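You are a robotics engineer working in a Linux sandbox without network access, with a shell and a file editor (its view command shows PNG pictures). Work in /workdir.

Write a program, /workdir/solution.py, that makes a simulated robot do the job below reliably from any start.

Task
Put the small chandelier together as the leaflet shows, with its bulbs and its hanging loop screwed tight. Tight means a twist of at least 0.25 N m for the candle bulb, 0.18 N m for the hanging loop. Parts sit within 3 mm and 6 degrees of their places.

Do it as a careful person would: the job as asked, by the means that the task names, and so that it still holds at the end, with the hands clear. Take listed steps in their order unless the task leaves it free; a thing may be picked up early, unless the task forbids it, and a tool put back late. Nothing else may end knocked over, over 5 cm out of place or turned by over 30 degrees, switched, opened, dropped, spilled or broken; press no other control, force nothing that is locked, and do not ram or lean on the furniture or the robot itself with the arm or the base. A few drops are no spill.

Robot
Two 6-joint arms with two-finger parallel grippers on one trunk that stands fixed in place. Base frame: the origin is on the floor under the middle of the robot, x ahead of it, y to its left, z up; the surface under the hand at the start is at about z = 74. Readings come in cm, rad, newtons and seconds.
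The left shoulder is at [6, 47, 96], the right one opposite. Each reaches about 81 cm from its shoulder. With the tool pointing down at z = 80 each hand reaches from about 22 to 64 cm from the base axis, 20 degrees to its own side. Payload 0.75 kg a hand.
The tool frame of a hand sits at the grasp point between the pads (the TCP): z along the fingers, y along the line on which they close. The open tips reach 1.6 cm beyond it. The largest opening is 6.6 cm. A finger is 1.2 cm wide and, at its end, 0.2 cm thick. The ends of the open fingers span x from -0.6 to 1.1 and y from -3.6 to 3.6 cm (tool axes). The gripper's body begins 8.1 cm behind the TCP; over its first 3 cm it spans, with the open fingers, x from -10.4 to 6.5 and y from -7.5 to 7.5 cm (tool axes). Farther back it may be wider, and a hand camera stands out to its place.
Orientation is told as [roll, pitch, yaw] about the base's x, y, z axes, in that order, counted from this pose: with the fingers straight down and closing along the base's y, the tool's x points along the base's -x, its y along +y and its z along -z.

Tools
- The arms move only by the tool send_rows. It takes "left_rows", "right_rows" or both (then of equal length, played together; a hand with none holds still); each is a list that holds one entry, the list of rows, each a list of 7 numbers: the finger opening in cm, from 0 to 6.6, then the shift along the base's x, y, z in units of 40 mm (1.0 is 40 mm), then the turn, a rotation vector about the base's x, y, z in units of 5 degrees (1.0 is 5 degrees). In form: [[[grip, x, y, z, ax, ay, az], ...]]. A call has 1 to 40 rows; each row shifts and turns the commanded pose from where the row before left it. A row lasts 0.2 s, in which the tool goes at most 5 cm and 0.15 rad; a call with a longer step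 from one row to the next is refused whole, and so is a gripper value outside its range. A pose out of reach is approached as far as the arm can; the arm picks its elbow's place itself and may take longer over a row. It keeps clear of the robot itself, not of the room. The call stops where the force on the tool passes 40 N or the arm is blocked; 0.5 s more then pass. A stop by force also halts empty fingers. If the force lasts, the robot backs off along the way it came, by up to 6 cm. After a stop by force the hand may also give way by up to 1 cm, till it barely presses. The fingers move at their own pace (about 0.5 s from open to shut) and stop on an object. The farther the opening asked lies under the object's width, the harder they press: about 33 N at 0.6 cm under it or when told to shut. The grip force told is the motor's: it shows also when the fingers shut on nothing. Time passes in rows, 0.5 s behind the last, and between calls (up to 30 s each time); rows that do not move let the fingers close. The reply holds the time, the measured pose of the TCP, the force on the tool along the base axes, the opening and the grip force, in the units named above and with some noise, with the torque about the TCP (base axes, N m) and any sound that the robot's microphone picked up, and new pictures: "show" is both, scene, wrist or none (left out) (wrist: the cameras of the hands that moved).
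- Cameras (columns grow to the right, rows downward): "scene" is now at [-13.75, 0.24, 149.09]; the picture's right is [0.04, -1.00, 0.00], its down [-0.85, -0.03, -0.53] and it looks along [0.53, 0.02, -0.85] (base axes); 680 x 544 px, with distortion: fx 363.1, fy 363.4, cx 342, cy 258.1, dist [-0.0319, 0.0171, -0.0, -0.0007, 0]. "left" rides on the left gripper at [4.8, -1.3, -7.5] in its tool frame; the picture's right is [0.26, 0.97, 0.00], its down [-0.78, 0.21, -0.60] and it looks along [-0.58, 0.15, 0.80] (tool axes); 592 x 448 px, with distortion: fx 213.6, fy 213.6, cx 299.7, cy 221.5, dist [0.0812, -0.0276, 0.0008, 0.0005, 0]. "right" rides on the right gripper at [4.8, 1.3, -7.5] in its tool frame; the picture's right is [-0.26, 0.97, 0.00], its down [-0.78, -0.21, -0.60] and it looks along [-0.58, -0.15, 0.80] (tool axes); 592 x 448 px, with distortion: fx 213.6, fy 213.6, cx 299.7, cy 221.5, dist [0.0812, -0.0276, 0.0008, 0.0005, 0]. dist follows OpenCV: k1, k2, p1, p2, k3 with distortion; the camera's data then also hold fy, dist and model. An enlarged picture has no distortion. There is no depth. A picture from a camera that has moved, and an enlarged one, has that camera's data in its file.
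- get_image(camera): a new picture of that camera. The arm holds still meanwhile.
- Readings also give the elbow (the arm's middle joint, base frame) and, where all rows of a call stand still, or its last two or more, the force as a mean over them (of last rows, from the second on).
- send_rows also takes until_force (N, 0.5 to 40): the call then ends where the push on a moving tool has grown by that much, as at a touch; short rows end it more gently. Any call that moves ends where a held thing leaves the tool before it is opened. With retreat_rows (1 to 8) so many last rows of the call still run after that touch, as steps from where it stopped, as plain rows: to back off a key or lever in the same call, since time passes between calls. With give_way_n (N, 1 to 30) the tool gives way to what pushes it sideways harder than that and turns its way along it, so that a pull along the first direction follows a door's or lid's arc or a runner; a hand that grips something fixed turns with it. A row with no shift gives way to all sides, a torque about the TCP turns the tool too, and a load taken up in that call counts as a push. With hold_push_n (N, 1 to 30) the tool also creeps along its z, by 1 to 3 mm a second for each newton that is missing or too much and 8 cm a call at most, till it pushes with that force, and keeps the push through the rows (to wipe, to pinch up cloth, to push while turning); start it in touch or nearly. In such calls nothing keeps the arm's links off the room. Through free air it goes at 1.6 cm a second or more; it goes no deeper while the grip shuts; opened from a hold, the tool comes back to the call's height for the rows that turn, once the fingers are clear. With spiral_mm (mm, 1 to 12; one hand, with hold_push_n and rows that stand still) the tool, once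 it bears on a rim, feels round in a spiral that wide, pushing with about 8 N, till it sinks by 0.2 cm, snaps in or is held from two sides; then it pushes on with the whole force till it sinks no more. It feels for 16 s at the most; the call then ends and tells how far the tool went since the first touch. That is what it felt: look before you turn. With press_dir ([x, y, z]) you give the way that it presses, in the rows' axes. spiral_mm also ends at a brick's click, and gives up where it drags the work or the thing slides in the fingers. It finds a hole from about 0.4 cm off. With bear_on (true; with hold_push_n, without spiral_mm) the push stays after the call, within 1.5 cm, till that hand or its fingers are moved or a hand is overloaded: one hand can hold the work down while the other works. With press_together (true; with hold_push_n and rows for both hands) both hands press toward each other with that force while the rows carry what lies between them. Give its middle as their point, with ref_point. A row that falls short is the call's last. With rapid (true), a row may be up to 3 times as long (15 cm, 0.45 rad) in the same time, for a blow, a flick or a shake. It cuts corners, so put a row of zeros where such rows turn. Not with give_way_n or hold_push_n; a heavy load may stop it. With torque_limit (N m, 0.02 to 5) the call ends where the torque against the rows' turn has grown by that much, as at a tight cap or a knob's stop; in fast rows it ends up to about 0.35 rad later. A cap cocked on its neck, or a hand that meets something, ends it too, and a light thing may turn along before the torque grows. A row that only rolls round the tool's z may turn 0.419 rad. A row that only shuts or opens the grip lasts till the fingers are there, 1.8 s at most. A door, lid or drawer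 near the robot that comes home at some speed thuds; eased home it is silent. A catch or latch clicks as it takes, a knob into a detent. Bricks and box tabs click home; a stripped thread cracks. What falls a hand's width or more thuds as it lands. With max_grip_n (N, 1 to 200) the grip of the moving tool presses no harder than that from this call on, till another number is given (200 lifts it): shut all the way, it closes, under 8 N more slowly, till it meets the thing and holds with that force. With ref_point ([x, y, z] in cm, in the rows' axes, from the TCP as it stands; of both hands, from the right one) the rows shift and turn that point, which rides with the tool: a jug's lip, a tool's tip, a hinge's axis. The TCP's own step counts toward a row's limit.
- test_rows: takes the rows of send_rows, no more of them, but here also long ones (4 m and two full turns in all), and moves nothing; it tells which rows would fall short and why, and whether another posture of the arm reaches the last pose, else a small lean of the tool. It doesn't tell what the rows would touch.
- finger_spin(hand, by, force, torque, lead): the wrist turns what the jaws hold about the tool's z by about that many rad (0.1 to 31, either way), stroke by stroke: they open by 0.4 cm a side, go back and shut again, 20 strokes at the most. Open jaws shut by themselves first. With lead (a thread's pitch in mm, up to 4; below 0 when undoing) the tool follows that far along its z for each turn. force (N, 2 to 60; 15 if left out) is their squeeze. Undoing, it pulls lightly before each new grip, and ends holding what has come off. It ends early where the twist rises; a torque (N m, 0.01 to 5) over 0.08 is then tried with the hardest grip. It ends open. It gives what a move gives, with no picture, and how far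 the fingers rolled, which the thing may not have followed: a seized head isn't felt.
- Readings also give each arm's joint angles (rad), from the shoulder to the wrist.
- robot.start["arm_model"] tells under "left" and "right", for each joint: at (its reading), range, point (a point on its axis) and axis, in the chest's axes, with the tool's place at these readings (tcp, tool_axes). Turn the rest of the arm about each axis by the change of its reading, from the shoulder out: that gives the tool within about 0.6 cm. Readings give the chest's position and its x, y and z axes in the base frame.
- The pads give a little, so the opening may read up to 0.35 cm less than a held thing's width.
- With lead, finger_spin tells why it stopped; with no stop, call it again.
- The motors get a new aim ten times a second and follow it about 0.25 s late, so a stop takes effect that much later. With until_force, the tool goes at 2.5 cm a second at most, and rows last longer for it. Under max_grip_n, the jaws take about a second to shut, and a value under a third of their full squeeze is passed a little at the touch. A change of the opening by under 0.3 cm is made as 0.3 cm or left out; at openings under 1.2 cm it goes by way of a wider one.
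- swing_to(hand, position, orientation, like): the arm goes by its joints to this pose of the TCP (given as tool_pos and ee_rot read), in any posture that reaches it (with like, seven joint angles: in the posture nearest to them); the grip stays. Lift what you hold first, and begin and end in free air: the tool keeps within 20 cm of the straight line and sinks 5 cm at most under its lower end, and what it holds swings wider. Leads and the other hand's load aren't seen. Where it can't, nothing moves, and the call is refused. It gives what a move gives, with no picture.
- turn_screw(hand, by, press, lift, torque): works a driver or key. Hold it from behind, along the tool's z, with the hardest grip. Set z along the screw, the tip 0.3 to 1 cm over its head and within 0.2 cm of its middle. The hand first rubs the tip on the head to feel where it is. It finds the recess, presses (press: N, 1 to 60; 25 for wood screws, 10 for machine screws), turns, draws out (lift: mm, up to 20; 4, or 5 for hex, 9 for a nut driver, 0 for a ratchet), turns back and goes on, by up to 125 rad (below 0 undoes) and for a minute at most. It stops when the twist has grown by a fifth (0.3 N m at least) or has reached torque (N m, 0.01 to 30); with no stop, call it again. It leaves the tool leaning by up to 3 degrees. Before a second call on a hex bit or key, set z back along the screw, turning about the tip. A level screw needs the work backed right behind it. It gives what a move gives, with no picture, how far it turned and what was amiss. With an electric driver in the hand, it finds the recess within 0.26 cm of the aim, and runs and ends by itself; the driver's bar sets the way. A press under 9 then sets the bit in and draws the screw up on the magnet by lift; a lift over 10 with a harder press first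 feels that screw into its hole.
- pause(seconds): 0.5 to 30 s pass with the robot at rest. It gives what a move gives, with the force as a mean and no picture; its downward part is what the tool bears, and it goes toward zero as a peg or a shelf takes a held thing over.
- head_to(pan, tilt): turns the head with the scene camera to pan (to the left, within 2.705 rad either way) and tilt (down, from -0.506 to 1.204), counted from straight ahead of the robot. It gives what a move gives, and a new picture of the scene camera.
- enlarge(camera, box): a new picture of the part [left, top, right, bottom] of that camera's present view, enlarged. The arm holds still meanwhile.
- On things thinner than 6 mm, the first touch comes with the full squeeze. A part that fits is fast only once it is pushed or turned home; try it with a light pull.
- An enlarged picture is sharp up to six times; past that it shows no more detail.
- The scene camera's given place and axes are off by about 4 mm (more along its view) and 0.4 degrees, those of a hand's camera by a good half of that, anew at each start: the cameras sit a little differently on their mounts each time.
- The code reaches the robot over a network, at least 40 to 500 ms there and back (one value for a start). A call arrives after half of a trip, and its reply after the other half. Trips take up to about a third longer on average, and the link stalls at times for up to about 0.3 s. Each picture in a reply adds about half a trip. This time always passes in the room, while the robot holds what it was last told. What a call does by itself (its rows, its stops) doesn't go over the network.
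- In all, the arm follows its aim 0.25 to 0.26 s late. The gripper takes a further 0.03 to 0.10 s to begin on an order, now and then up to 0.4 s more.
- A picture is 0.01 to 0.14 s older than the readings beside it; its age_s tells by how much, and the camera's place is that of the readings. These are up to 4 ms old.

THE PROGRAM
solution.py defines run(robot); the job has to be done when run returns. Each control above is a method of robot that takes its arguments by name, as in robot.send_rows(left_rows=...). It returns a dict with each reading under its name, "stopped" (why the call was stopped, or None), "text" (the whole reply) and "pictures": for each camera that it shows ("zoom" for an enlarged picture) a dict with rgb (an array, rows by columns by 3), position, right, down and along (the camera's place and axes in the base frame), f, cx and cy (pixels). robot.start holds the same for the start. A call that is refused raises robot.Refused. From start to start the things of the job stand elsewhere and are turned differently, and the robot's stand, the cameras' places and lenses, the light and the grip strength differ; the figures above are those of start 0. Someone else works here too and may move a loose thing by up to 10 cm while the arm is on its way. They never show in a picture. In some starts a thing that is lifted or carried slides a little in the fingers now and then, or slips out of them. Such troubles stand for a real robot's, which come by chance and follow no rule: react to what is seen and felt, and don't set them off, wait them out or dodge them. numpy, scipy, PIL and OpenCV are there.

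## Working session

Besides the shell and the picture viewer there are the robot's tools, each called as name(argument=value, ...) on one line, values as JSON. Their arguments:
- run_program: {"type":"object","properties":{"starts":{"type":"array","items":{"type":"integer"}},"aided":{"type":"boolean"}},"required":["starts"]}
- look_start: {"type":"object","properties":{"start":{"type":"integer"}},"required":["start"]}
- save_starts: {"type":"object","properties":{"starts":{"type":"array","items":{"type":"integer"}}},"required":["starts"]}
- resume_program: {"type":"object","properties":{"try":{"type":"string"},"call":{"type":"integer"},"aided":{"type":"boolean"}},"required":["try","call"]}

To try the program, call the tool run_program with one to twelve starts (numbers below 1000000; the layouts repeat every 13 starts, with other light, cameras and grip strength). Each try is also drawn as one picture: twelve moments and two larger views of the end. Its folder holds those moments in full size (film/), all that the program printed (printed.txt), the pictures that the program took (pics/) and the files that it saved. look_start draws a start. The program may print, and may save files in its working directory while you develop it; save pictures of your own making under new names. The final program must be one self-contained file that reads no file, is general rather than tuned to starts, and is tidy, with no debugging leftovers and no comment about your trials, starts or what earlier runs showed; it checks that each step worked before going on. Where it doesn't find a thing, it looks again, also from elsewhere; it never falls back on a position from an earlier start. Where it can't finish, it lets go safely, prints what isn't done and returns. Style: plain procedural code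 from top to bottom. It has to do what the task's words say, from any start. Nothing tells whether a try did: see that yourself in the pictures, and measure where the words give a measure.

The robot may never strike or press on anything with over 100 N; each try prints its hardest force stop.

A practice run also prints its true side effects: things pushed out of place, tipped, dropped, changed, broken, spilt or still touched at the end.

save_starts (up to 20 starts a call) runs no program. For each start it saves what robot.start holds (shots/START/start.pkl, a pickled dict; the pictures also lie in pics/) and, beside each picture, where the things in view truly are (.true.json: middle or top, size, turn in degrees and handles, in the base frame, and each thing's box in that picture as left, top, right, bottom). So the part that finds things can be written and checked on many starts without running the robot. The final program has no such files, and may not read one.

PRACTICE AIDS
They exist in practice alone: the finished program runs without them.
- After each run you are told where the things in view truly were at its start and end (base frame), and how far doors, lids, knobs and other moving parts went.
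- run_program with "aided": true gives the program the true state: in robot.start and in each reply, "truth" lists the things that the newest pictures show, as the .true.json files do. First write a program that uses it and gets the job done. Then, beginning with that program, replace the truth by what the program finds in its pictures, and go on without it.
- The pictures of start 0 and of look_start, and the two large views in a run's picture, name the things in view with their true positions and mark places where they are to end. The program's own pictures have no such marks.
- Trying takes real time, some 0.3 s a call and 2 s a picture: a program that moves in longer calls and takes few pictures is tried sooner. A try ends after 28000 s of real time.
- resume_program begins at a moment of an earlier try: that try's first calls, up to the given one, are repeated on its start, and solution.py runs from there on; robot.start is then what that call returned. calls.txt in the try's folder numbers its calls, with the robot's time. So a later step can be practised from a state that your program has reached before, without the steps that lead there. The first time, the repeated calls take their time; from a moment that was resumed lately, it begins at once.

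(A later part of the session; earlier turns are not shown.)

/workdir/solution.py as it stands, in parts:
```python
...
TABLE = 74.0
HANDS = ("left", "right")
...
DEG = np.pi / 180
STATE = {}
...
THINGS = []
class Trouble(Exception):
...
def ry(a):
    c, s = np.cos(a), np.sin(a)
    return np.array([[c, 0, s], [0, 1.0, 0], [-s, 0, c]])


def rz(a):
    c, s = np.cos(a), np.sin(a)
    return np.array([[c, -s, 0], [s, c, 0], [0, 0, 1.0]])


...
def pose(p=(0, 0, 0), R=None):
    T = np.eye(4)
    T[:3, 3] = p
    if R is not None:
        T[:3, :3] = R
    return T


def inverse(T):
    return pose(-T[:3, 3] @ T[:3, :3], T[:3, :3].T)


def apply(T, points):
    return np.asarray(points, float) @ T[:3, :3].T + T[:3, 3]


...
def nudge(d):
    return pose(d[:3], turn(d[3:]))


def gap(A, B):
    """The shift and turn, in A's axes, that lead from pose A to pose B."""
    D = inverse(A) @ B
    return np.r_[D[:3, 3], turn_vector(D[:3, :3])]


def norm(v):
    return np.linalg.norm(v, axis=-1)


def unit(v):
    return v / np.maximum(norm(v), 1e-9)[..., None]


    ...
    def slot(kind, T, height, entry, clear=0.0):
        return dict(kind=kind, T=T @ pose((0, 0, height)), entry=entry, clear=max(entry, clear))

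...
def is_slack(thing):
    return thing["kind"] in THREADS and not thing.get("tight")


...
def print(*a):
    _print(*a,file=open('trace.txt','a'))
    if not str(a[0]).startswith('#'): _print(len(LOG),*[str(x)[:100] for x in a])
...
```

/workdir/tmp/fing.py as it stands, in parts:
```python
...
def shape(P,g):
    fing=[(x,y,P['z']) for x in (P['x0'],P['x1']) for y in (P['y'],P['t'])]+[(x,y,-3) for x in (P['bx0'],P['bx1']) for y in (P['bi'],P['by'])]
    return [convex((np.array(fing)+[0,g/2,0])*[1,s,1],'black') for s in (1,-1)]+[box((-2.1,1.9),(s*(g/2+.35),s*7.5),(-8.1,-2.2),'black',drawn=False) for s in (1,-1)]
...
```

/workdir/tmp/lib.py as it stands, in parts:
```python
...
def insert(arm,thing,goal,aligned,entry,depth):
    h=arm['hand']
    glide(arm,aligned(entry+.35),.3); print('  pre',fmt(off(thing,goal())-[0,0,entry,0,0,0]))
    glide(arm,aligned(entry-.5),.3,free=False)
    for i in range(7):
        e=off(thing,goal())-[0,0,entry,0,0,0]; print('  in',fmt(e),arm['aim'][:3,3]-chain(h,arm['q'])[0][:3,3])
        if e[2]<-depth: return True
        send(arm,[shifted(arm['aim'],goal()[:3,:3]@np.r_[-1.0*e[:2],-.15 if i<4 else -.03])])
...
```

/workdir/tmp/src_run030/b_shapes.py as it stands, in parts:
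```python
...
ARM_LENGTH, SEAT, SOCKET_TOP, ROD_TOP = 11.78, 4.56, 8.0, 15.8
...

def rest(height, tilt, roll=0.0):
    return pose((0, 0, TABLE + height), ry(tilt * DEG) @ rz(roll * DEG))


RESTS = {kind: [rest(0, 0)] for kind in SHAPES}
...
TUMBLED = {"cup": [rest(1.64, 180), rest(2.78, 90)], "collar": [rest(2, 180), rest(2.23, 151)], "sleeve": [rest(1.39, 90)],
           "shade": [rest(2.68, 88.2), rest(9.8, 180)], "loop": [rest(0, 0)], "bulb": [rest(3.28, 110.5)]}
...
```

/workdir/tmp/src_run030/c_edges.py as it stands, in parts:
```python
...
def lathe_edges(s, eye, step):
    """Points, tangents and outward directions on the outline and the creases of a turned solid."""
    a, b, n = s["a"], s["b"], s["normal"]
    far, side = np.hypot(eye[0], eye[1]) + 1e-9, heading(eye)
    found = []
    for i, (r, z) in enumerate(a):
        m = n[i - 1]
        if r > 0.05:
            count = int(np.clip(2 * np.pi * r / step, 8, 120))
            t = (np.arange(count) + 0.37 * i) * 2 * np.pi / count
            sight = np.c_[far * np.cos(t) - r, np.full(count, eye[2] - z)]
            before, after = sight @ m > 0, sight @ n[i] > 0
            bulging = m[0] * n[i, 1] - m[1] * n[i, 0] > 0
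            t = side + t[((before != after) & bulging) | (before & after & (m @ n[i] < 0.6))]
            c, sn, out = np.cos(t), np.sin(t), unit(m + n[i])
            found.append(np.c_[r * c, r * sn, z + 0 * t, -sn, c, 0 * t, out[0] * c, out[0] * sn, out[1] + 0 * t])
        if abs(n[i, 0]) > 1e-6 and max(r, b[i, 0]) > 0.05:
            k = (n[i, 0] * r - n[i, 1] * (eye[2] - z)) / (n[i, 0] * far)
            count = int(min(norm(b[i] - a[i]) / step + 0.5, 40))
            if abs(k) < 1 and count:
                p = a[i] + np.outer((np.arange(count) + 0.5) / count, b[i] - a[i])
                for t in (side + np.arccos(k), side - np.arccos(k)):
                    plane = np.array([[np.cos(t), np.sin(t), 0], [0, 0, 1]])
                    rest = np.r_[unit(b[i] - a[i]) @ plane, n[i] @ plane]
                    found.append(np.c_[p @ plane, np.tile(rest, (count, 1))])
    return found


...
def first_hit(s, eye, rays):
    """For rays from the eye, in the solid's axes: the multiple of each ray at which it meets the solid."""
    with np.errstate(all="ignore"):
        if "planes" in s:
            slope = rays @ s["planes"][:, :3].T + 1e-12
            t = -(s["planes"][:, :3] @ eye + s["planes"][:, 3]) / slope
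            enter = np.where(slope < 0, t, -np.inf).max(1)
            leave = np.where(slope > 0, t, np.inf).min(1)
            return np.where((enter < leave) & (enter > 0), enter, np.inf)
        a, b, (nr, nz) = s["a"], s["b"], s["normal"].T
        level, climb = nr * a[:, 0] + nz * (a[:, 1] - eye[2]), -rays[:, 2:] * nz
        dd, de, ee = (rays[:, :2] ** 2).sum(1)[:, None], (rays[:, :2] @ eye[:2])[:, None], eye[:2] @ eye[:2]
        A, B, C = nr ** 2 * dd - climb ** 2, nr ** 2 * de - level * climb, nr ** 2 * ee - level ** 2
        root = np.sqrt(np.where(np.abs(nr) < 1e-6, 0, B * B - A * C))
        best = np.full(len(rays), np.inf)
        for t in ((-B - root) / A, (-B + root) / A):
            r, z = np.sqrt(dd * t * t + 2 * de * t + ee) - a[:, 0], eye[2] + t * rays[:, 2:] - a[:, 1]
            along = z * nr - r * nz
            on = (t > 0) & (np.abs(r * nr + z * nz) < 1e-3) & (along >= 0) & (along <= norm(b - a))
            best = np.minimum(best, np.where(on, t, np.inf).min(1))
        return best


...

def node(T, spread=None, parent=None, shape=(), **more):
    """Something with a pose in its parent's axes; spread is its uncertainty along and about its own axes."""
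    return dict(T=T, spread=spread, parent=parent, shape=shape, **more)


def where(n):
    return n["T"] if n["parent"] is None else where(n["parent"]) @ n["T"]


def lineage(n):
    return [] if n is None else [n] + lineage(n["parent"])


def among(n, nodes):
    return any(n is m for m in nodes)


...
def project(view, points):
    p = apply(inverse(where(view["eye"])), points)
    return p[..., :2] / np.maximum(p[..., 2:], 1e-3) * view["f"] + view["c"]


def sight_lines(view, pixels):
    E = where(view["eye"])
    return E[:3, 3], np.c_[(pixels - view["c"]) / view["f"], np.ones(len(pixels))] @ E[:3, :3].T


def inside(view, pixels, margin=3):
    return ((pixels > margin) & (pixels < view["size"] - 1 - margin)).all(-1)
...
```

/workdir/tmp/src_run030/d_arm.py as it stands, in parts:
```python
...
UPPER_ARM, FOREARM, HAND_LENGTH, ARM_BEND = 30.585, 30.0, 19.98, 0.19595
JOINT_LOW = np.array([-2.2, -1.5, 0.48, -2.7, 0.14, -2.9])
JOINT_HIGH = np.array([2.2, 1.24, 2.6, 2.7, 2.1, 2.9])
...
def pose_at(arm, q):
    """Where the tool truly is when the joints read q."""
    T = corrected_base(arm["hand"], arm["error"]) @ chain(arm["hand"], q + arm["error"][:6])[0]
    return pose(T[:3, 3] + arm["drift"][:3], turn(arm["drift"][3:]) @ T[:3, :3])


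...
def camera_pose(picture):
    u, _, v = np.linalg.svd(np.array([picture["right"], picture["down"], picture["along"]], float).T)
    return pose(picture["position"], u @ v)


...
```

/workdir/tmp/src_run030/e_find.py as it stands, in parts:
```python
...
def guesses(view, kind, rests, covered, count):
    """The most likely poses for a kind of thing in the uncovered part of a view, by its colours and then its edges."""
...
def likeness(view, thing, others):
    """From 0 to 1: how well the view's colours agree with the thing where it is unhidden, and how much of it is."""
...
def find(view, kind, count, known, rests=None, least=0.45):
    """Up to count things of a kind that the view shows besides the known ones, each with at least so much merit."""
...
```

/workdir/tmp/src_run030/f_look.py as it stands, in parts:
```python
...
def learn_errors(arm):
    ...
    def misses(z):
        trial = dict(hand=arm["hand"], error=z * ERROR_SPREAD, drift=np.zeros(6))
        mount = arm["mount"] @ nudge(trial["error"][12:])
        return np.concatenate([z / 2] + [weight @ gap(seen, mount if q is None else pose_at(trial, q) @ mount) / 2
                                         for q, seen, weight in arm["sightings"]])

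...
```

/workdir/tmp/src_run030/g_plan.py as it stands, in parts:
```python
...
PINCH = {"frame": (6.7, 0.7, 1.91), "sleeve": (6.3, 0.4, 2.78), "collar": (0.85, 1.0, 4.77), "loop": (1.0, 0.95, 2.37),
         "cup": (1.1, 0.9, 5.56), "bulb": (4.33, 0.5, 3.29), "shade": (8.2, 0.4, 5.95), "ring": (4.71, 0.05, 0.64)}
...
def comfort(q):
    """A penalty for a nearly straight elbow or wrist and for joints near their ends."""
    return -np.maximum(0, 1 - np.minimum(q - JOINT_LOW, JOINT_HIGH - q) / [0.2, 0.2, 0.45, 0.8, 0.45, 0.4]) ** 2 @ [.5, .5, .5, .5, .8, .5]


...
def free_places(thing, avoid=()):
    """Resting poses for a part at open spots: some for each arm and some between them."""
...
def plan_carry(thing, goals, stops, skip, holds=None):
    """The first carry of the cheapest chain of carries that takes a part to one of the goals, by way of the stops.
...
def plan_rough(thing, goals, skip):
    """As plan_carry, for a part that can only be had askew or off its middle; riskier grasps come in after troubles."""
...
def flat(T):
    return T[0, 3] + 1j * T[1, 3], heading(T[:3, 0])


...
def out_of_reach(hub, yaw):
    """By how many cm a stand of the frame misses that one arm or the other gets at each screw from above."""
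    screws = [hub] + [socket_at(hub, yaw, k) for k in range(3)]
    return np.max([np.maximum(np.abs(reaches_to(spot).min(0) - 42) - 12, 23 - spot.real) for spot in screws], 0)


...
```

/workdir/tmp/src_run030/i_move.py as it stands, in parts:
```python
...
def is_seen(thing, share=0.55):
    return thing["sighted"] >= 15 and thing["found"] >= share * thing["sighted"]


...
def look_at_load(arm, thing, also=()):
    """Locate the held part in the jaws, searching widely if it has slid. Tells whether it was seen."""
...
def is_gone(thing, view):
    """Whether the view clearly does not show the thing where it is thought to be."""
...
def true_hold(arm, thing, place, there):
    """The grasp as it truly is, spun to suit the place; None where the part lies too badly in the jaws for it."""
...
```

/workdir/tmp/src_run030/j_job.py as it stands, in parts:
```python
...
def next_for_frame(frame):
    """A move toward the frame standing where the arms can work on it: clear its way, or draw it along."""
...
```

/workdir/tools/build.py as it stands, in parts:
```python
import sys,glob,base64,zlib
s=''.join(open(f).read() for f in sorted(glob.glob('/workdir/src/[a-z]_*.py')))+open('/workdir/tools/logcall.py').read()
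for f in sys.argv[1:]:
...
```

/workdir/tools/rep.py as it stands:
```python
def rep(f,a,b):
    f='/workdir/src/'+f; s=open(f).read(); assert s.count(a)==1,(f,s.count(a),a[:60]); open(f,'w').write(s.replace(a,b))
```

```bash
cd /workdir && cat src/j_job.py src/k_run.py tools/logcall.py
```

```text
# ---------------------------------------------------------------- choosing the next move

def plan_aside(thing, keep_free, skip):
    places = [place for place in free_places(thing, keep_free) if place["T"][2, 2] > 0.95 or where(thing)[2, 2] < 0.85]
    standing = [place for place in places if place["T"][2, 2] > 0.95]
    return plan_carry(thing, standing, (), skip) or plan_carry(thing, places, (), skip) or plan_rough(thing, places, skip)


def unblocked(planner, keep_free=(), depth=2):
    """The planner's move, or else one that takes a loose part out of its way."""
    move = planner([])
    if move or not depth:
        return move
    move = planner(loose_parts())
    if move is None:
        return None
    arm, opening = move["arm"], opening_for(move["thing"]["kind"], move["grasp"])
    joints = [joints_to(arm, T) for tool in move["tools"] for T in (tool, stand_off(tool))]
    in_way = [thing for thing in loose_parts() for world in [cKDTree(apply(where(thing), SKINS[thing["kind"]]))]
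              if thing is not move["thing"] and min(clearance(arm, q, opening, world) for q in joints) <= 0.1]
    ground = np.vstack([apply(pose_at(arm, q), skin(arm_shape(arm["hand"], q, opening)[:-1], 3))[:, :2] for q in joints])
    return first_aside(in_way, [*keep_free, ground], depth - 1) if in_way else move


def first_aside(things, keep_free, depth=2):
    moves = (unblocked(partial(plan_aside, thing, keep_free), keep_free, depth) for thing in sorted(things, key=lambda t: -middle_of(t)[2]))
    return next((move for move in moves if move), None)


def next_for_frame(frame):
    """A move toward the frame standing where the arms can work on it: clear its way, or draw it along."""
    free_sockets = [k for k, slot in enumerate(slots_for("bulb")) if part_in(slot) is None]
    for (k, goal), swept, in_way in ways_to_stand(frame, free_sockets)[:10] if free_sockets else []:
        if plan_drag(frame, k, goal, loose_parts()):
            move = first_aside(in_way, [swept]) if in_way else unblocked(partial(plan_drag, frame, k, goal), [swept])
            if move:
                return move
    return None


def next_for_hemmed_in(frame):
    """A move that fetches a part to which the growing chandelier would bar the way."""
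    ghosts = [node(slot["T"], None, frame, kind=slot["kind"]) for slot in undone()]
    parts, hemmed_in = loose_parts(), []
    for part in parts:
        earlier = [apply(where(g), SKINS[g["kind"]]) for g in ghosts if ORDER.index(g["kind"]) <= ORDER.index(part["kind"])]
        worlds = [(arm, cKDTree(np.vstack([surroundings(arm, parts).data] + earlier))) for arm in ARM.values()]
        if not any(best_pick(arm, part, grasp_pose(part["kind"], lean), world) for arm, world in worlds for lean in LEANS):
            hemmed_in.append(part)
    return first_aside(hemmed_in, [middle_of(part)[None, :2] for part in hemmed_in])


def next_for_slots(frame, slots):
    """A move toward filling one of the slots, first the one farthest from the side on which their parts lie."""
    parts = [thing for thing in loose_parts() if thing["kind"] == slots[0]["kind"]]
    if not parts:
        return None
    side = shoulder("left" if np.mean([middle_of(part)[1] for part in parts]) > 0 else "right")
    slot = max(slots, key=lambda slot: norm((frame["T"] @ slot["T"])[:3, 3] - side))
    goal = dict(T=frame["T"] @ slot["T"], rise=slot["clear"] + HOVER, slot=slot)

    def cheapest(skip):
        for by_stops in (False, True):
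            moves = [plan_carry(part, [goal], free_places(part) if by_stops else (), skip) for part in parts]
            if any(moves):
                return min(filter(None, moves), key=lambda move: move["cost"])
        return None

    return unblocked(cheapest) or first_aside(parts, [middle_of(part)[None, :2] for part in parts])


def next_step():
    """Do the next thing that the job needs."""
    if not things_of("frame"):
        raise Trouble("the frame is not in sight")
    frame, due = things_of("frame")[0], undone()
    started = [slot for slot in due if part_in(slot)]
    move = next_for_frame(frame) if out_of_reach(*flat(frame["T"])) > (1.2 if len(due) == len(STATE["slots"]) else 2.5) else None
    if started and not move:
        screw_home(started[0])
        return
    if not move and len(due) == len(STATE["slots"]):
        move = next_for_hemmed_in(frame)
    move = move or next_for_slots(frame, [slot for slot in due if slot["kind"] == due[0]["kind"]])
    if move is None:
        raise Trouble("found no way to get a %s to its place" % due[0]["kind"])
    STATE["tried"].append(manner(move["thing"]["kind"], move["arm"]["hand"], move["grasp"]))
    (drag if move["thing"] is frame else carry)(move)


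# ---------------------------------------------------------------- the job

MAX_STEPS, MAX_TROUBLES = 100, 9


def withdraw(arm):
    """Let go of anything that is not being carried, rise until the hand is clear and park."""
    if arm["grip"] == 0:
        relax(arm)
        set_grip(arm, 0, 25)
        if held_by(arm) and arm["width"] < 0.25:
            forget(held_by(arm))
        if held_by(arm) and "slot" in held_by(arm):
            reparent(held_by(arm), things_of("frame")[0])
        if not held_by(arm):
            set_grip(arm, min(OPEN, arm["width"] + 1.5))
    for _ in range(6):
        higher = raised(arm, arm["q"], 2.5)
        if higher is None or clearance(arm, arm["q"], arm["width"], surroundings(arm), load_of(arm)) > 1.0:
            break
        drive(arm, [higher], 0.8, free=False)
    park(arm)


def recover():
    """Clear the hands away, look over the table and set down what is still held."""
    for arm in sorted(ARM.values(), key=lambda arm: abs(arm["T"][1, 3])):
        withdraw(arm)
    refresh()
    for arm in filter(held_by, ARM.values()):
        thing, world = held_by(arm), surroundings(arm)
        holds = [(best_hold(arm, thing["kind"], place["T"], inverse(thing["T"]), world), place) for place in free_places(thing)]
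        rated = [(hold[0], place, hold[1]) for hold, place in holds if hold]
        set_down(arm, thing, *max(rated, key=lambda entry: entry[0], default=(0, *thing["came_from"]))[1:])


def work():
    """Go on step by step, with a fresh look after any trouble and at the end, for as long as the job gets on."""
    fewest = len(undone())
    for _ in range(MAX_STEPS):
        checkpoint()
        try:
            if STATE["stale"] or not undone():
                recover()
            if not undone():
                break
            next_step()
        except Trouble as trouble:
            print("Trouble:", trouble)
            STATE.update(troubles=STATE["troubles"] + 1, stale=True)
        if len(undone()) < fewest:
            fewest = len(undone())
            STATE.update(troubles=0, tried=[])
        if STATE["troubles"] > MAX_TROUBLES:
            break


def leave_off():
    """Set down what is still held and take the hands away."""
    for _ in range(3):
        try:
            if any(held_by(arm) for arm in ARM.values()):
                recover()
            for arm in ARM.values():
                withdraw(arm)
            break
        except Trouble as trouble:
            print("Trouble:", trouble)


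def run(robot):
    try:
        wake(robot)
        survey()
        STATE["stale"] = bool(missing_kinds())
        work()
    except Trouble as trouble:
        print("Trouble:", trouble)
    leave_off()
    print("Not done: " + ", ".join(slot["kind"] for slot in undone()) if undone() else "The chandelier is together.")


import pickle,time
from PIL import Image
np.set_printoptions(precision=2,suppress=True,linewidth=200)
LOG=[]
_print=print
def print(*a):
    _print(*a,file=open('trace.txt','a'))
    if not str(a[0]).startswith('#'): _print(len(LOG),*[str(x)[:100] for x in a])
_call=call
def call(control,**k):
    t0=time.time(); r=_call(control,**k)
    LOG.append((control,k,dict({a:b for a,b in r.items() if a!='pictures'},t0=t0,t1=time.time(),cpu=time.process_time())))
    extra=[l for l in r.get('text','').split('\n') if l and not l.startswith(('time_s','left_','right_','chest','head pan','left joints allow','right joints allow','truth','stops so far'))] if control not in('enlarge','get_image','head_to') else []
    if r.get('stopped') or extra: print('#%d'%len(LOG),control,'STOPPED' if r.get('stopped') else '',' | '.join(extra).replace('; the commanded pose is now the measured one','')[:400])
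    return r
def fmt(x):
    if isinstance(x,np.ndarray) and x.shape==(6,): return '[%.2f %.2f %.2f|%.1f %.1f %.1f]'%(*x[:3],*(x[3:]/DEG))
    if isinstance(x,(float,np.floating)): return '%.2f'%x
    return str(x)
def trace(text,views,*values):
    name=''
    if views:
        ims=[]; sol=solids_of(everything())
        for v in views:
            im=v['rgb'].copy()
            for t in THINGS:
                for u in project(v,apply(where(t),expected_edges(v,t,sol,7)[0])): cv2.circle(im,(int(u[0]*16),int(u[1]*16)),10,(255,0,0),-1,cv2.LINE_AA,4)
            ims.append(im)
        h=max(i.shape[0] for i in ims); name='v%04d.jpg'%len(LOG)
        Image.fromarray(np.hstack([np.pad(i,((0,h-i.shape[0]),(0,0),(0,0))) for i in ims])).save(name,quality=90)
    print('#%d'%len(LOG),text,*map(fmt,values))
def checkpoint():
    S={k:v for k,v in STATE.items() if k!='robot'}
    pickle.dump((S,ARM,THINGS,len(LOG)),open('ck%04d.pkl'%len(LOG),'wb'))
def restore(robot,data):
    import base64,zlib
    S,A,T,n=pickle.loads(zlib.decompress(base64.b64decode(data)))
    STATE.update(S,robot=robot); ARM.update(A); THINGS[:]=T; LOG[:]=[None]*n
def dump():
    pickle.dump(LOG,open('log.pkl','wb'))
```

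```bash
cd /workdir && cat > tools/final.py <<'EOF'
import glob,re,ast
s=''.join(open(f).read() for f in sorted(glob.glob('/workdir/src/[a-z]_*.py')))
s=''.join(l for l in s.splitlines(True) if not re.match(r'\s*(trace\(|checkpoint\(\))',l))
assert 'trace' not in s and 'checkpoint' not in s
tree=ast.parse(s); open('/workdir/solution.py','w').write(s)
print(len(s),'chars',s.count('\n'),'lines')
# unused module-level names and locals
loads={n.id for n in ast.walk(tree) if isinstance(n,ast.Name) and isinstance(n.ctx,ast.Load)}
for n in tree.body:
    names=[n.name] if isinstance(n,(ast.FunctionDef,ast.ClassDef)) else [x.id for t in getattr(n,'targets',[]) for x in ast.walk(t) if isinstance(x,ast.Name)] if isinstance(n,ast.Assign) else [a.asname or a.name for a in n.names] if isinstance(n,(ast.Import,ast.ImportFrom)) else []
    for x in names:
        if x not in loads and x!='run': print('unused global',x)
top={n.name for n in tree.body if isinstance(n,ast.FunctionDef)}
for f in tree.body:
    if isinstance(f,ast.FunctionDef):
        st={n.id for n in ast.walk(f) if isinstance(n,ast.Name) and isinstance(n.ctx,ast.Store)}|{a.arg for a in f.args.args}
        ld={n.id for n in ast.walk(f) if isinstance(n,ast.Name) and isinstance(n.ctx,ast.Load)}
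        if st-ld-{'_'}: print(f.name,'unused',st-ld-{'_'})
        if st&top: print(f.name,'shadows',st&top)
print('long lines',sum(len(l)>120 for l in s.split('\n')),max(map(len,s.split('\n'))))
EOF
python tools/final.py; python -c "import pyflakes" ; python -c "import black"; python -c "import yapf"; python --version; cat tools/rep.py; git status --short | head
```

```text
99410 chars 2051 lines
unused global sight_lines
rest shadows {'roll'}
lathe_edges shadows {'rest'}
first_hit shadows {'enter'}
node shadows {'spread'}
learn_errors shadows {'mount'}
play_in_jaws shadows {'pinch'}
long lines 58 144
Python 3.13.15
def rep(f,a,b):
    f='/workdir/src/'+f; s=open(f).read(); assert s.count(a)==1,(f,s.count(a),a[:60]); open(f,'w').write(s.replace(a,b))Traceback (most recent call last):
  File "<string>", line 1, in <module>
    import pyflakes
ModuleNotFoundError: No module named 'pyflakes'
Traceback (most recent call last):
  File "<string>", line 1, in <module>
    import black
ModuleNotFoundError: No module named 'black'
Traceback (most recent call last):
  File "<string>", line 1, in <module>
    import yapf
ModuleNotFoundError: No module named 'yapf'
bash: git: command not found
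```

```bash
cd /workdir && grep -n '.\{121,\}' src/*.py | grep -v 'trace(' | awk -F: '{print $1}' | uniq -c; df -h /workdir | tail -1; du -sh runs
```

```text
     12 src/b_shapes.py
      4 src/c_edges.py
      2 src/d_arm.py
     11 src/e_find.py
      3 src/f_look.py
     14 src/g_plan.py
      5 src/i_move.py
      6 src/j_job.py
      1 src/k_run.py
/dev/vda        252G  4.2G   77G   6% /
2.8G	runs
```

```bash
cd /workdir && cp solution.py tmp/final_v0.py && grep -n '.\{121,\}' src/*.py | grep -v 'trace(' | sed 's/^src\///' 
```

```text
b_shapes.py:44:    "frame": [lathe([(0, 0), (2.95, 0), (3.21, .11), (3.32, .37), (3.32, 4.13), (3.21, 4.39), (2.95, SEAT), (0, SEAT)], "black"),
b_shapes.py:52:    "loop": [lathe([(.427, 0), (1.187, 0), (1.187, 1.7), (1.15, 1.78), (1.07, 1.82), (0, 1.82), (0, 1.4), (.427, 1.4)], "black"),
b_shapes.py:53:             lathe(np.c_[1.397 + .322 * np.cos(RING), .322 * np.sin(RING)], "black", pose((0, 0, 3.31), rx(np.pi / 2)))],
b_shapes.py:56:             lathe([(0, 1.32), (.848, 1.32), (1.065, 2.54), (1.645, 3.7), (1.645, 4.97), (.907, 6.94), (.25, 7.88), (0, 8)], "white")],
b_shapes.py:57:    "shade": [lathe([(2.01, 0), (2.33, 0), (2.41, 1.65), (2.825, 4.07), (3.01, 9.8), (2.68, 9.8), (2.5, 4.07), (2.09, 1.65)], "white")],
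b_shapes.py:60:    "leaflet": [convex([(x, y, z) for x, z in ((0, 0), (0, .5), (13.4, 26.5), (14.4, 26), (1, 0)) for y in (-21, 21)], "white")],
b_shapes.py:72:TUMBLED = {"cup": [rest(1.64, 180), rest(2.78, 90)], "collar": [rest(2, 180), rest(2.23, 151)], "sleeve": [rest(1.39, 90)],
b_shapes.py:87:            rings = np.vstack([np.linspace(a, b, int(norm(b - a) / step) + 1, endpoint=False) for a, b in zip(s["a"], s["b"])])
b_shapes.py:97:PERCHES = {kind: [rest(height, tilt, roll) @ pose(-MIDDLES[kind]) for height in (3, 7, 13) for tilt in range(10, 180, 20)
b_shapes.py:103:FINGER_ROOT = [(x, y, z) for y, z, xs in ((.36, -2.2, (-1.55, 1.62)), (1.95, -2.2, (-1.55, 1.62)), (3.8, -3.6, (-2, 1.9)),
b_shapes.py:104:                                          (3.8, -8, (-2.1, 2.1)), (.9, -8, (-2.1, 2.1)), (.55, -4.8, (-2.1, 2.15))) for x in xs]
b_shapes.py:112:LENS = {hand: box((4, 6.5), (-.2 * SIDE[hand], -2.7 * SIDE[hand]), (-9.2, -6.8), "black", drawn=False) for hand in HANDS}
c_edges.py:125:    return np.all(p[:2] - low * p[2] > -radius * np.hypot(1, low)) and np.all(p[:2] - high * p[2] < radius * np.hypot(1, high))
c_edges.py:180:        maps = cv2.initUndistortRectifyMap(K, np.array(picture["dist"], float), None, plain, rgb.shape[1::-1], cv2.CV_32F)
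c_edges.py:225:    sets = [(v, *edge_pixels(v, t, p[::skip], d[::skip]), pixel_slopes(v, t, p[::skip], [moving])) for v, t, p, d in sets]
c_edges.py:279:            pull = np.concatenate([np.zeros(0)] + [np.linalg.solve(n["spread"], gap(n["T"], P)) for n, P in zip(free, priors)])
d_arm.py:36:    lift = np.arctan2(np.hypot(W[0], W[1]), W[2]) - np.arctan2(FOREARM * np.sin(bend), UPPER_ARM + FOREARM * np.cos(bend))
d_arm.py:173:                               lag=np.zeros(6), rub=np.ones(6), idle=0.05, sightings=[], mount=inverse(T) @ camera_pose(picture))
e_find.py:11:    spans = np.array([(np.array([[0, 0], np.shape(p["rgb"])[1::-1]]) - [p["cx"], p["cy"]]) * f / p["f"] for p in pictures])
e_find.py:18:        rgb = rgb + weight[:, None] * cv2.warpAffine(np.asarray(p["rgb"], np.uint8), M, tuple(size.tolist()), flags=cv2.INTER_CUBIC)
e_find.py:27:        points = apply(T, s["corners"] if "planes" in s else [(r * np.cos(t), r * np.sin(t), z) for r, z in s["a"] for t in RING])
e_find.py:43:        view["colours"] = dict(black=black * np.maximum(pale, np.clip((0.35 - light) / 0.1, 0, 1)), white=pale * (1 - black),
e_find.py:44:                               brown=np.clip((red - 1.03) / 0.05, 0, 1) * np.clip((0.88 - light) / 0.12, 0, 1) * (light > 0.25),
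e_find.py:46:        top = cv2.morphologyEx(((blue < 1.12) & (light > 0.6)).astype(np.uint8), cv2.MORPH_OPEN, np.ones((9, 9), np.uint8))
e_find.py:71:    return {colour: np.random.default_rng(0).permutation(points)[:int(len(points) * share) + 1] for colour, points in found.items()}
e_find.py:123:        if all(norm(spot - other) > 2.5 or T[:3, 2] @ U[:3, 2] < 0.5 or abs(T[2, 2] - U[2, 2]) > 0.1 for U, other in chosen):
e_find.py:144:    for T in guesses(view, kind, rests or RESTS[kind], covered, 4 * count + (20 if perched else 3)) if count > 0 else []:
e_find.py:154:            fresh = 1 - pixel_values(covered, project(view, apply(thing["T"], np.vstack(list(PROBES[kind].values()))))).mean()
e_find.py:155:            thing["merit"] = thing["found"] / (thing["sighted"] + 6) * likeness(view, thing, known + found)[0] ** 0.5 * min(1, 4 * fresh)
f_look.py:32:    return call("enlarge", camera=eye["name"], box=np.r_[middle - half, middle + half].round(1).tolist())["pictures"]["zoom"]
f_look.py:96:            rated.append((sum(2 * t["found"] - t["sighted"] for t in family) * (1 if len(rated) < 2 else 0.97), thing["T"]))
f_look.py:126:            stand = node(arm["T"], spread(0.5, 1.5) if arm["sightings"] else spread(1.0, 3.5), None, arm["shape"], q=arm["q"], arm=arm)
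g_plan.py:5:ROOM = np.array([(x, y, z) for x, z in ((17.5, 83), (17.5, 80), (17.5, 77), (15, 83), (12, 83), (9, 83)) for y in np.arange(-60, 61, 1.5)]
g_plan.py:10:LEANS = (0, 20, -20, 32, -32, 41, -41, -48, 55, -55, 64, -64, 75, -75, 90, -90, 106, -106, 120, -120, 133, -133, 140, -140)
g_plan.py:68:        return all(clearance(arm, q, width, world, load) >= min(wanted, *(ends - 0.3 + 0.12 * travel_length(stops[:2], q)))
g_plan.py:109:    return -np.maximum(0, 1 - np.minimum(q - JOINT_LOW, JOINT_HIGH - q) / [0.2, 0.2, 0.45, 0.8, 0.45, 0.4]) ** 2 @ [.5, .5, .5, .5, .8, .5]
g_plan.py:127:            ease = 1 + min(comfort(q) for q in joints) - 0.5 * (1 + tool[2, 2]) - 1.5 * abs(tool[2, 1]) - abs(grasp[2, 1])
g_plan.py:188:        for awkward in (0.3 * np.maximum(np.abs(own - 42) - 6, 0), np.maximum(own - 53, 0) + 0.7 * np.maximum(other - 62, 0)):
g_plan.py:189:            fresh = (spot for spot in spots[np.argsort(awkward + detour - room)] if all(norm(spot - s) > 6 for s in chosen))
g_plan.py:192:    rests = RESTS[kind][:1] + [T for T in TUMBLED[kind] if T[2, 2] > 0.95 or (abs(T[2, 2]) < 0.1 and where(thing)[2, 2] < 0.5)]
g_plan.py:211:    likely = np.abs(tilts - np.arccos([-0.9999 * grasp[2, 2] for _, grasp in holds]) / DEG) < np.where(tilts < 20, 82, 54)
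g_plan.py:243:    widest = [150, 62, 3.0, 0.6] if kind == "bulb" else [150, 15 if abs(T[2, 2]) > 0.85 else 35, 0.2 * PINCH[kind][0], 0.6]
g_plan.py:292:    """Ways of one or two drags (socket, goal) to a stand within reach, with the ground they need and the parts on it."""
g_plan.py:304:    costs += 3 * np.maximum(out_of_reach(*stands[-1]), 0) + 0.15 * np.maximum(out_of_reach(*stands[-1]), -2) + 0.08 * np.abs(stands[-1][0].imag)
g_plan.py:313:        swept = np.concatenate([h + FOOTPRINT[::2] * np.exp(1j * a) for h, a in passed[1:]] + [hub + 7 * np.exp(1j * RING)])
g_plan.py:329:    own = np.vstack([apply(inverse(frame["T"]) @ where(t), SKINS[t["kind"]]) for t in THINGS if among(frame, lineage(t))])
i_move.py:159:    near = min(RESTS[kind] + TUMBLED[kind], key=lambda U: abs(np.arccos(0.9999 * U[2, 2]) - np.arccos(0.9999 * T[2, 2])))
i_move.py:184:            thing = node(slot["T"], spread(0.1, [2, 2, 0.1]), things_of("frame")[0], SHAPES[slot["kind"]], kind=slot["kind"], slot=slot)
i_move.py:210:        if thing["kind"] != "frame" and (thing["parent"] is None or ("slot" in thing and is_slack(thing))) and is_gone(thing, view):
i_move.py:332:        hold = true_hold(arm, thing, place, there) if look_at_load(arm, thing, [frame]) and is_seen(frame, 0.5) else None
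i_move.py:448:    """Turn the pinched part on as far as the wrist goes, slowly once its free run is over. Tells whether it got tight."""
j_job.py:8:    return plan_carry(thing, standing, (), skip) or plan_carry(thing, places, (), skip) or plan_rough(thing, places, skip)
j_job.py:23:    ground = np.vstack([apply(pose_at(arm, q), skin(arm_shape(arm["hand"], q, opening)[:-1], 3))[:, :2] for q in joints])
j_job.py:28:    moves = (unblocked(partial(plan_aside, thing, keep_free), keep_free, depth) for thing in sorted(things, key=lambda t: -middle_of(t)[2]))
j_job.py:48:        earlier = [apply(where(g), SKINS[g["kind"]]) for g in ghosts if ORDER.index(g["kind"]) <= ORDER.index(part["kind"])]
j_job.py:50:        if not any(best_pick(arm, part, grasp_pose(part["kind"], lean), world) for arm, world in worlds for lean in LEANS):
j_job.py:80:    move = next_for_frame(frame) if out_of_reach(*flat(frame["T"])) > (1.2 if len(due) == len(STATE["slots"]) else 2.5) else None
k_run.py:34:        holds = [(best_hold(arm, thing["kind"], place["T"], inverse(thing["T"]), world), place) for place in free_places(thing)]
```

```bash
cd /workdir && cat > tmp/tidy.py <<'EOF'
import sys; sys.path.insert(0,'/workdir/tools')
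from rep import rep
def wrap(f,before,n=1):
    """break the (long) line in front of `before`, aligned with the innermost open bracket"""
    p='/workdir/src/'+f; s=open(p).read()
    hits=[i for i in range(len(s)) if s.startswith(before,i) and len(s[s.rfind('\n',0,i)+1:s.find('\n',i)])>120]
    assert len(hits)==1,(f,before,len(hits))
    i=hits[0]; stack=[]
    for j,c in enumerate(s[:i]):
        if c in '([{': stack.append(j)
        elif c in ')]}': stack.pop()
    assert stack,(f,before)
    col=stack[-1]-s.rfind('\n',0,stack[-1])
    open(p,'w').write(s[:i].rstrip(' ')+'\n'+' '*col+s[i:])
B='b_shapes.py'
wrap(B,'(2.95, SEAT), (0, SEAT)]'); wrap(B,'(0, 1.4), (.427, 1.4)]'); wrap(B,'pose((0, 0, 3.31)'); wrap(B,'(.25, 7.88), (0, 8)]')
wrap(B,'(2.68, 9.8), (2.5, 4.07)'); wrap(B,'for y in (-21, 21)]'); 
rep(B,'''rest(2.23, 151)], "sleeve": [rest(1.39, 90)],
           "shade": [rest(2.68, 88.2), rest(9.8, 180)], "loop"''','''rest(2.23, 151)],
           "sleeve": [rest(1.39, 90)], "shade": [rest(2.68, 88.2), rest(9.8, 180)],
           "loop"''')
wrap(B,'for a, b in zip(s["a"], s["b"])])')
rep(B,''' for height in (3, 7, 13) for tilt in range(10, 180, 20)
                  for roll in ((0, 90) if kind == "loop" else (0,))] for kind in TUMBLED}''',''' for height in (3, 7, 13)
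                  for tilt in range(10, 180, 20) for spin in ((0, 90) if kind == "loop" else (0,))]
           for kind in TUMBLED}''')
rep(B,'rest(height, tilt, roll) @','rest(height, tilt, spin) @')
rep(B,'''def rest(height, tilt, roll=0.0):
    return pose((0, 0, TABLE + height), ry(tilt * DEG) @ rz(roll * DEG))''','''def rest(height, tilt, spin=0.0):
    """A pose in which a part can rest, with its foot so high over the table."""
    return pose((0, 0, TABLE + height), ry(tilt * DEG) @ rz(spin * DEG))''')
rep(B,'''(1.95, -2.2, (-1.55, 1.62)), (3.8, -3.6, (-2, 1.9)),
                                          (3.8, -8, (-2.1, 2.1)), (.9, -8, (-2.1, 2.1)), (.55, -4.8, (-2.1, 2.15))) for x in xs]''','''(1.95, -2.2, (-1.55, 1.62)),
                                          (3.8, -3.6, (-2, 1.9)), (3.8, -8, (-2.1, 2.1)),
                                          (.9, -8, (-2.1, 2.1)), (.55, -4.8, (-2.1, 2.15))) for x in xs]''')
wrap(B,'for hand in HANDS}')
C='c_edges.py'
rep(C,'''    return np.all(p[:2] - low * p[2] > -radius * np.hypot(1, low)) and np.all(p[:2] - high * p[2] < radius * np.hypot(1, high))''',
'''    return (np.all(p[:2] - low * p[2] > -radius * np.hypot(1, low))
            and np.all(p[:2] - high * p[2] < radius * np.hypot(1, high)))''')
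wrap(C,'rgb.shape[1::-1], cv2.CV_32F)'); wrap(C,'for v, t, p, d in sets]'); wrap(C,'+ [np.linalg.solve(n["spread"]')
rep(C,'''                    rest = np.r_[unit(b[i] - a[i]) @ plane, n[i] @ plane]
                    found.append(np.c_[p @ plane, np.tile(rest, (count, 1))])''','''                    directions = np.r_[unit(b[i] - a[i]) @ plane, n[i] @ plane]
                    found.append(np.c_[p @ plane, np.tile(directions, (count, 1))])''')
rep(C,'''def sight_lines(view, pixels):
    E = where(view["eye"])
    return E[:3, 3], np.c_[(pixels - view["c"]) / view["f"], np.ones(len(pixels))] @ E[:3, :3].T


''','')
rep(C,'''def node(T, spread=None, parent=None, shape=(), **more):
    """Something with a pose in its parent's axes; spread is its uncertainty along and about its own axes."""
    return dict(T=T, spread=spread,''','''def node(T, uncertainty=None, parent=None, shape=(), **more):
    """Something with a pose in its parent's axes and an uncertainty along and about its own."""
    return dict(T=T, spread=uncertainty,''')
rep(C,'''            enter = np.where(slope < 0, t, -np.inf).max(1)
            leave = np.where(slope > 0, t, np.inf).min(1)
            return np.where((enter < leave) & (enter > 0), enter, np.inf)''','''            front = np.where(slope < 0, t, -np.inf).max(1)
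            back = np.where(slope > 0, t, np.inf).min(1)
            return np.where((front < back) & (front > 0), front, np.inf)''')
D='d_arm.py'
rep(D,'''    lift = np.arctan2(np.hypot(W[0], W[1]), W[2]) - np.arctan2(FOREARM * np.sin(bend), UPPER_ARM + FOREARM * np.cos(bend))''',
'''    lift = (np.arctan2(np.hypot(W[0], W[1]), W[2])
            - np.arctan2(FOREARM * np.sin(bend), UPPER_ARM + FOREARM * np.cos(bend)))''')
wrap(D,'mount=inverse(T) @ camera_pose(picture))')
E='e_find.py'
wrap(E,'for p in pictures])'); wrap(E,'flags=cv2.INTER_CUBIC)'); wrap(E,'else [(r * np.cos(t), r * np.sin(t), z)')
rep(E,'''dict(black=black * np.maximum(pale, np.clip((0.35 - light) / 0.1, 0, 1)), white=pale * (1 - black),
                               brown=np.clip((red - 1.03) / 0.05, 0, 1) * np.clip((0.88 - light) / 0.12, 0, 1) * (light > 0.25),
                               metal=''','''dict(
            black=black * np.maximum(pale, np.clip((0.35 - light) / 0.1, 0, 1)),
            white=pale * (1 - black),
            brown=np.clip((red - 1.03) / 0.05, 0, 1) * np.clip((0.88 - light) / 0.12, 0, 1) * (light > 0.25),
            metal=''')
wrap(E,'np.ones((9, 9), np.uint8))'); wrap(E,'for colour, points in found.items()}'); wrap(E,'for U, other in chosen):')
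rep(E,'''    for T in guesses(view, kind, rests or RESTS[kind], covered, 4 * count + (20 if perched else 3)) if count > 0 else []:''',
'''    for T in (guesses(view, kind, rests or RESTS[kind], covered, 4 * count + (20 if perched else 3))
              if count > 0 else []):''')
wrap(E,'project(view, apply(thing["T"], np.vstack(list(')
rep(E,'''thing["merit"] = thing["found"] / (thing["sighted"] + 6) * likeness(view, thing, known + found)[0] ** 0.5 * min(1, 4 * fresh)''',
'''thing["merit"] = (thing["found"] / (thing["sighted"] + 6) * likeness(view, thing, known + found)[0] ** 0.5
                              * min(1, 4 * fresh))''')
F='f_look.py'
wrap(F,'box=np.r_[middle - half'); wrap(F,'thing["T"]))'); wrap(F,'q=arm["q"], arm=arm)')
rep(F,'''        mount = arm["mount"] @ nudge(trial["error"][12:])
        return np.concatenate([z / 2] + [weight @ gap(seen, mount if q is None else pose_at(trial, q) @ mount) / 2''','''        eye = arm["mount"] @ nudge(trial["error"][12:])
        return np.concatenate([z / 2] + [weight @ gap(seen, eye if q is None else pose_at(trial, q) @ eye) / 2''')
G='g_plan.py'
wrap(G,'for y in np.arange(-60, 61, 1.5)]'); wrap(G,'90, -90, 106'); wrap(G,'>= min(wanted,')
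rep(G,'''    return -np.maximum(0, 1 - np.minimum(q - JOINT_LOW, JOINT_HIGH - q) / [0.2, 0.2, 0.45, 0.8, 0.45, 0.4]) ** 2 @ [.5, .5, .5, .5, .8, .5]''',
'''    return (-np.maximum(0, 1 - np.minimum(q - JOINT_LOW, JOINT_HIGH - q) / [0.2, 0.2, 0.45, 0.8, 0.45, 0.4]) ** 2
            @ [0.5, 0.5, 0.5, 0.5, 0.8, 0.5])''')
rep(G,'''ease = 1 + min(comfort(q) for q in joints) - 0.5 * (1 + tool[2, 2]) - 1.5 * abs(tool[2, 1]) - abs(grasp[2, 1])''',
'''ease = (1 + min(comfort(q) for q in joints)
                    - 0.5 * (1 + tool[2, 2]) - 1.5 * abs(tool[2, 1]) - abs(grasp[2, 1]))''')
wrap(G,'np.maximum(own - 53, 0)'); wrap(G,'if all(norm(spot - s) > 6'); wrap(G,'if T[2, 2] > 0.95 or (abs(')
rep(G,'''    likely = np.abs(tilts - np.arccos([-0.9999 * grasp[2, 2] for _, grasp in holds]) / DEG) < np.where(tilts < 20, 82, 54)''',
'''    likely = (np.abs(tilts - np.arccos([-0.9999 * grasp[2, 2] for _, grasp in holds]) / DEG)
              < np.where(tilts < 20, 82, 54))''')
rep(G,'''    widest = [150, 62, 3.0, 0.6] if kind == "bulb" else [150, 15 if abs(T[2, 2]) > 0.85 else 35, 0.2 * PINCH[kind][0], 0.6]''',
'''    widest = ([150, 62, 3.0, 0.6] if kind == "bulb"
              else [150, 15 if abs(T[2, 2]) > 0.85 else 35, 0.2 * PINCH[kind][0], 0.6])''')
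rep(G,'"""Ways of one or two drags (socket, goal) to a stand within reach, with the ground they need and the parts on it."""',
'"""Ways to a stand within reach: their first drag (socket, goal), the ground they need and the parts on it."""')
rep(G,'''    costs += 3 * np.maximum(out_of_reach(*stands[-1]), 0) + 0.15 * np.maximum(out_of_reach(*stands[-1]), -2) + 0.08 * np.abs(stands[-1][0].imag)''',
'''    costs += (3 * np.maximum(out_of_reach(*stands[-1]), 0) + 0.15 * np.maximum(out_of_reach(*stands[-1]), -2)
              + 0.08 * np.abs(stands[-1][0].imag))''')
wrap(G,'+ [hub + 7 * np.exp'); wrap(G,'for t in THINGS if among(frame, lineage(t))])')
I='i_move.py'
wrap(I,'key=lambda U: abs(np.arccos'); wrap(I,'kind=slot["kind"], slot=slot)')
rep(I,'''        if thing["kind"] != "frame" and (thing["parent"] is None or ("slot" in thing and is_slack(thing))) and is_gone(thing, view):''',
'''        if (thing["kind"] != "frame" and (thing["parent"] is None or ("slot" in thing and is_slack(thing)))
                and is_gone(thing, view)):''')
rep(I,'''        hold = true_hold(arm, thing, place, there) if look_at_load(arm, thing, [frame]) and is_seen(frame, 0.5) else None''',
'''        hold = (true_hold(arm, thing, place, there)
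                if look_at_load(arm, thing, [frame]) and is_seen(frame, 0.5) else None)''')
rep(I,'"""Turn the pinched part on as far as the wrist goes, slowly once its free run is over. Tells whether it got tight."""',
'"""Turn the pinched part as far as the wrist goes, slowly once its free run is over. Tells if it got tight."""')
J='j_job.py'
rep(J,'''    return plan_carry(thing, standing, (), skip) or plan_carry(thing, places, (), skip) or plan_rough(thing, places, skip)''',
'''    return (plan_carry(thing, standing, (), skip) or plan_carry(thing, places, (), skip)
            or plan_rough(thing, places, skip))''')
wrap(J,'for q in joints])'); wrap(J,'for thing in sorted(things'); wrap(J,'for g in ghosts if'); wrap(J,'for arm, world in worlds for lean')
rep(J,'''    move = next_for_frame(frame) if out_of_reach(*flat(frame["T"])) > (1.2 if len(due) == len(STATE["slots"]) else 2.5) else None''',
'''    move = (next_for_frame(frame)
            if out_of_reach(*flat(frame["T"])) > (1.2 if len(due) == len(STATE["slots"]) else 2.5) else None)''')
wrap('k_run.py','for place in free_places(thing)]')
EOF
grep -n 'node(.*spread=' src/*.py; python tmp/tidy.py && python tools/final.py && cat > tools/astdiff.py <<'EOF'
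import ast,sys,difflib
def canon(f):
    t=ast.parse(open(f).read())
    for n in ast.walk(t):
        if isinstance(n,(ast.FunctionDef,ast.Module)) and ast.get_docstring(n): n.body=n.body[1:]
    return ast.unparse(t).split('\n')
for l in difflib.unified_diff(canon(sys.argv[1]),canon(sys.argv[2]),n=0,lineterm=''):
    if not l.startswith('@@'): print(l[:200])
EOF
python tools/astdiff.py tmp/final_v0.py solution.py
```

```text
src/c_edges.py:81:def node(T, spread=None, parent=None, shape=(), **more):
100450 chars 2102 lines
play_in_jaws shadows {'pinch'}
long lines 0 120
--- 
+++ 
-def rest(height, tilt, roll=0.0):
-    return pose((0, 0, TABLE + height), ry(tilt * DEG) @ rz(roll * DEG))
+def rest(height, tilt, spin=0.0):
+    return pose((0, 0, TABLE + height), ry(tilt * DEG) @ rz(spin * DEG))
-PERCHES = {kind: [rest(height, tilt, roll) @ pose(-MIDDLES[kind]) for height in (3, 7, 13) for tilt in range(10, 180, 20) for roll in ((0, 90) if kind == 'loop' else (0,))] for kind in TUMBLED}
+PERCHES = {kind: [rest(height, tilt, spin) @ pose(-MIDDLES[kind]) for height in (3, 7, 13) for tilt in range(10, 180, 20) for spin in ((0, 90) if kind == 'loop' else (0,))] for kind in TUMBLED}
-                    rest = np.r_[unit(b[i] - a[i]) @ plane, n[i] @ plane]
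-                    found.append(np.c_[p @ plane, np.tile(rest, (count, 1))])
+                    directions = np.r_[unit(b[i] - a[i]) @ plane, n[i] @ plane]
+                    found.append(np.c_[p @ plane, np.tile(directions, (count, 1))])
-            enter = np.where(slope < 0, t, -np.inf).max(1)
-            leave = np.where(slope > 0, t, np.inf).min(1)
-            return np.where((enter < leave) & (enter > 0), enter, np.inf)
+            front = np.where(slope < 0, t, -np.inf).max(1)
+            back = np.where(slope > 0, t, np.inf).min(1)
+            return np.where((front < back) & (front > 0), front, np.inf)
-def node(T, spread=None, parent=None, shape=(), **more):
-    return dict(T=T, spread=spread, parent=parent, shape=shape, **more)
+def node(T, uncertainty=None, parent=None, shape=(), **more):
+    return dict(T=T, spread=uncertainty, parent=parent, shape=shape, **more)
-
-def sight_lines(view, pixels):
-    E = where(view['eye'])
-    return (E[:3, 3], np.c_[(pixels - view['c']) / view['f'], np.ones(len(pixels))] @ E[:3, :3].T)
-        mount = arm['mount'] @ nudge(trial['error'][12:])
-        return np.concatenate([z / 2] + [weight @ gap(seen, mount if q is None else pose_at(trial, q) @ mount) / 2 for q, seen, weight in arm['sightings']])
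+        eye = arm['mount'] @ nudge(trial['error'][12:])
+        return np.concatenate([z / 2] + [weight @ gap(seen, eye if q is None else pose_at(trial, q) @ eye) / 2 for q, seen, weight in arm['sightings']])
```

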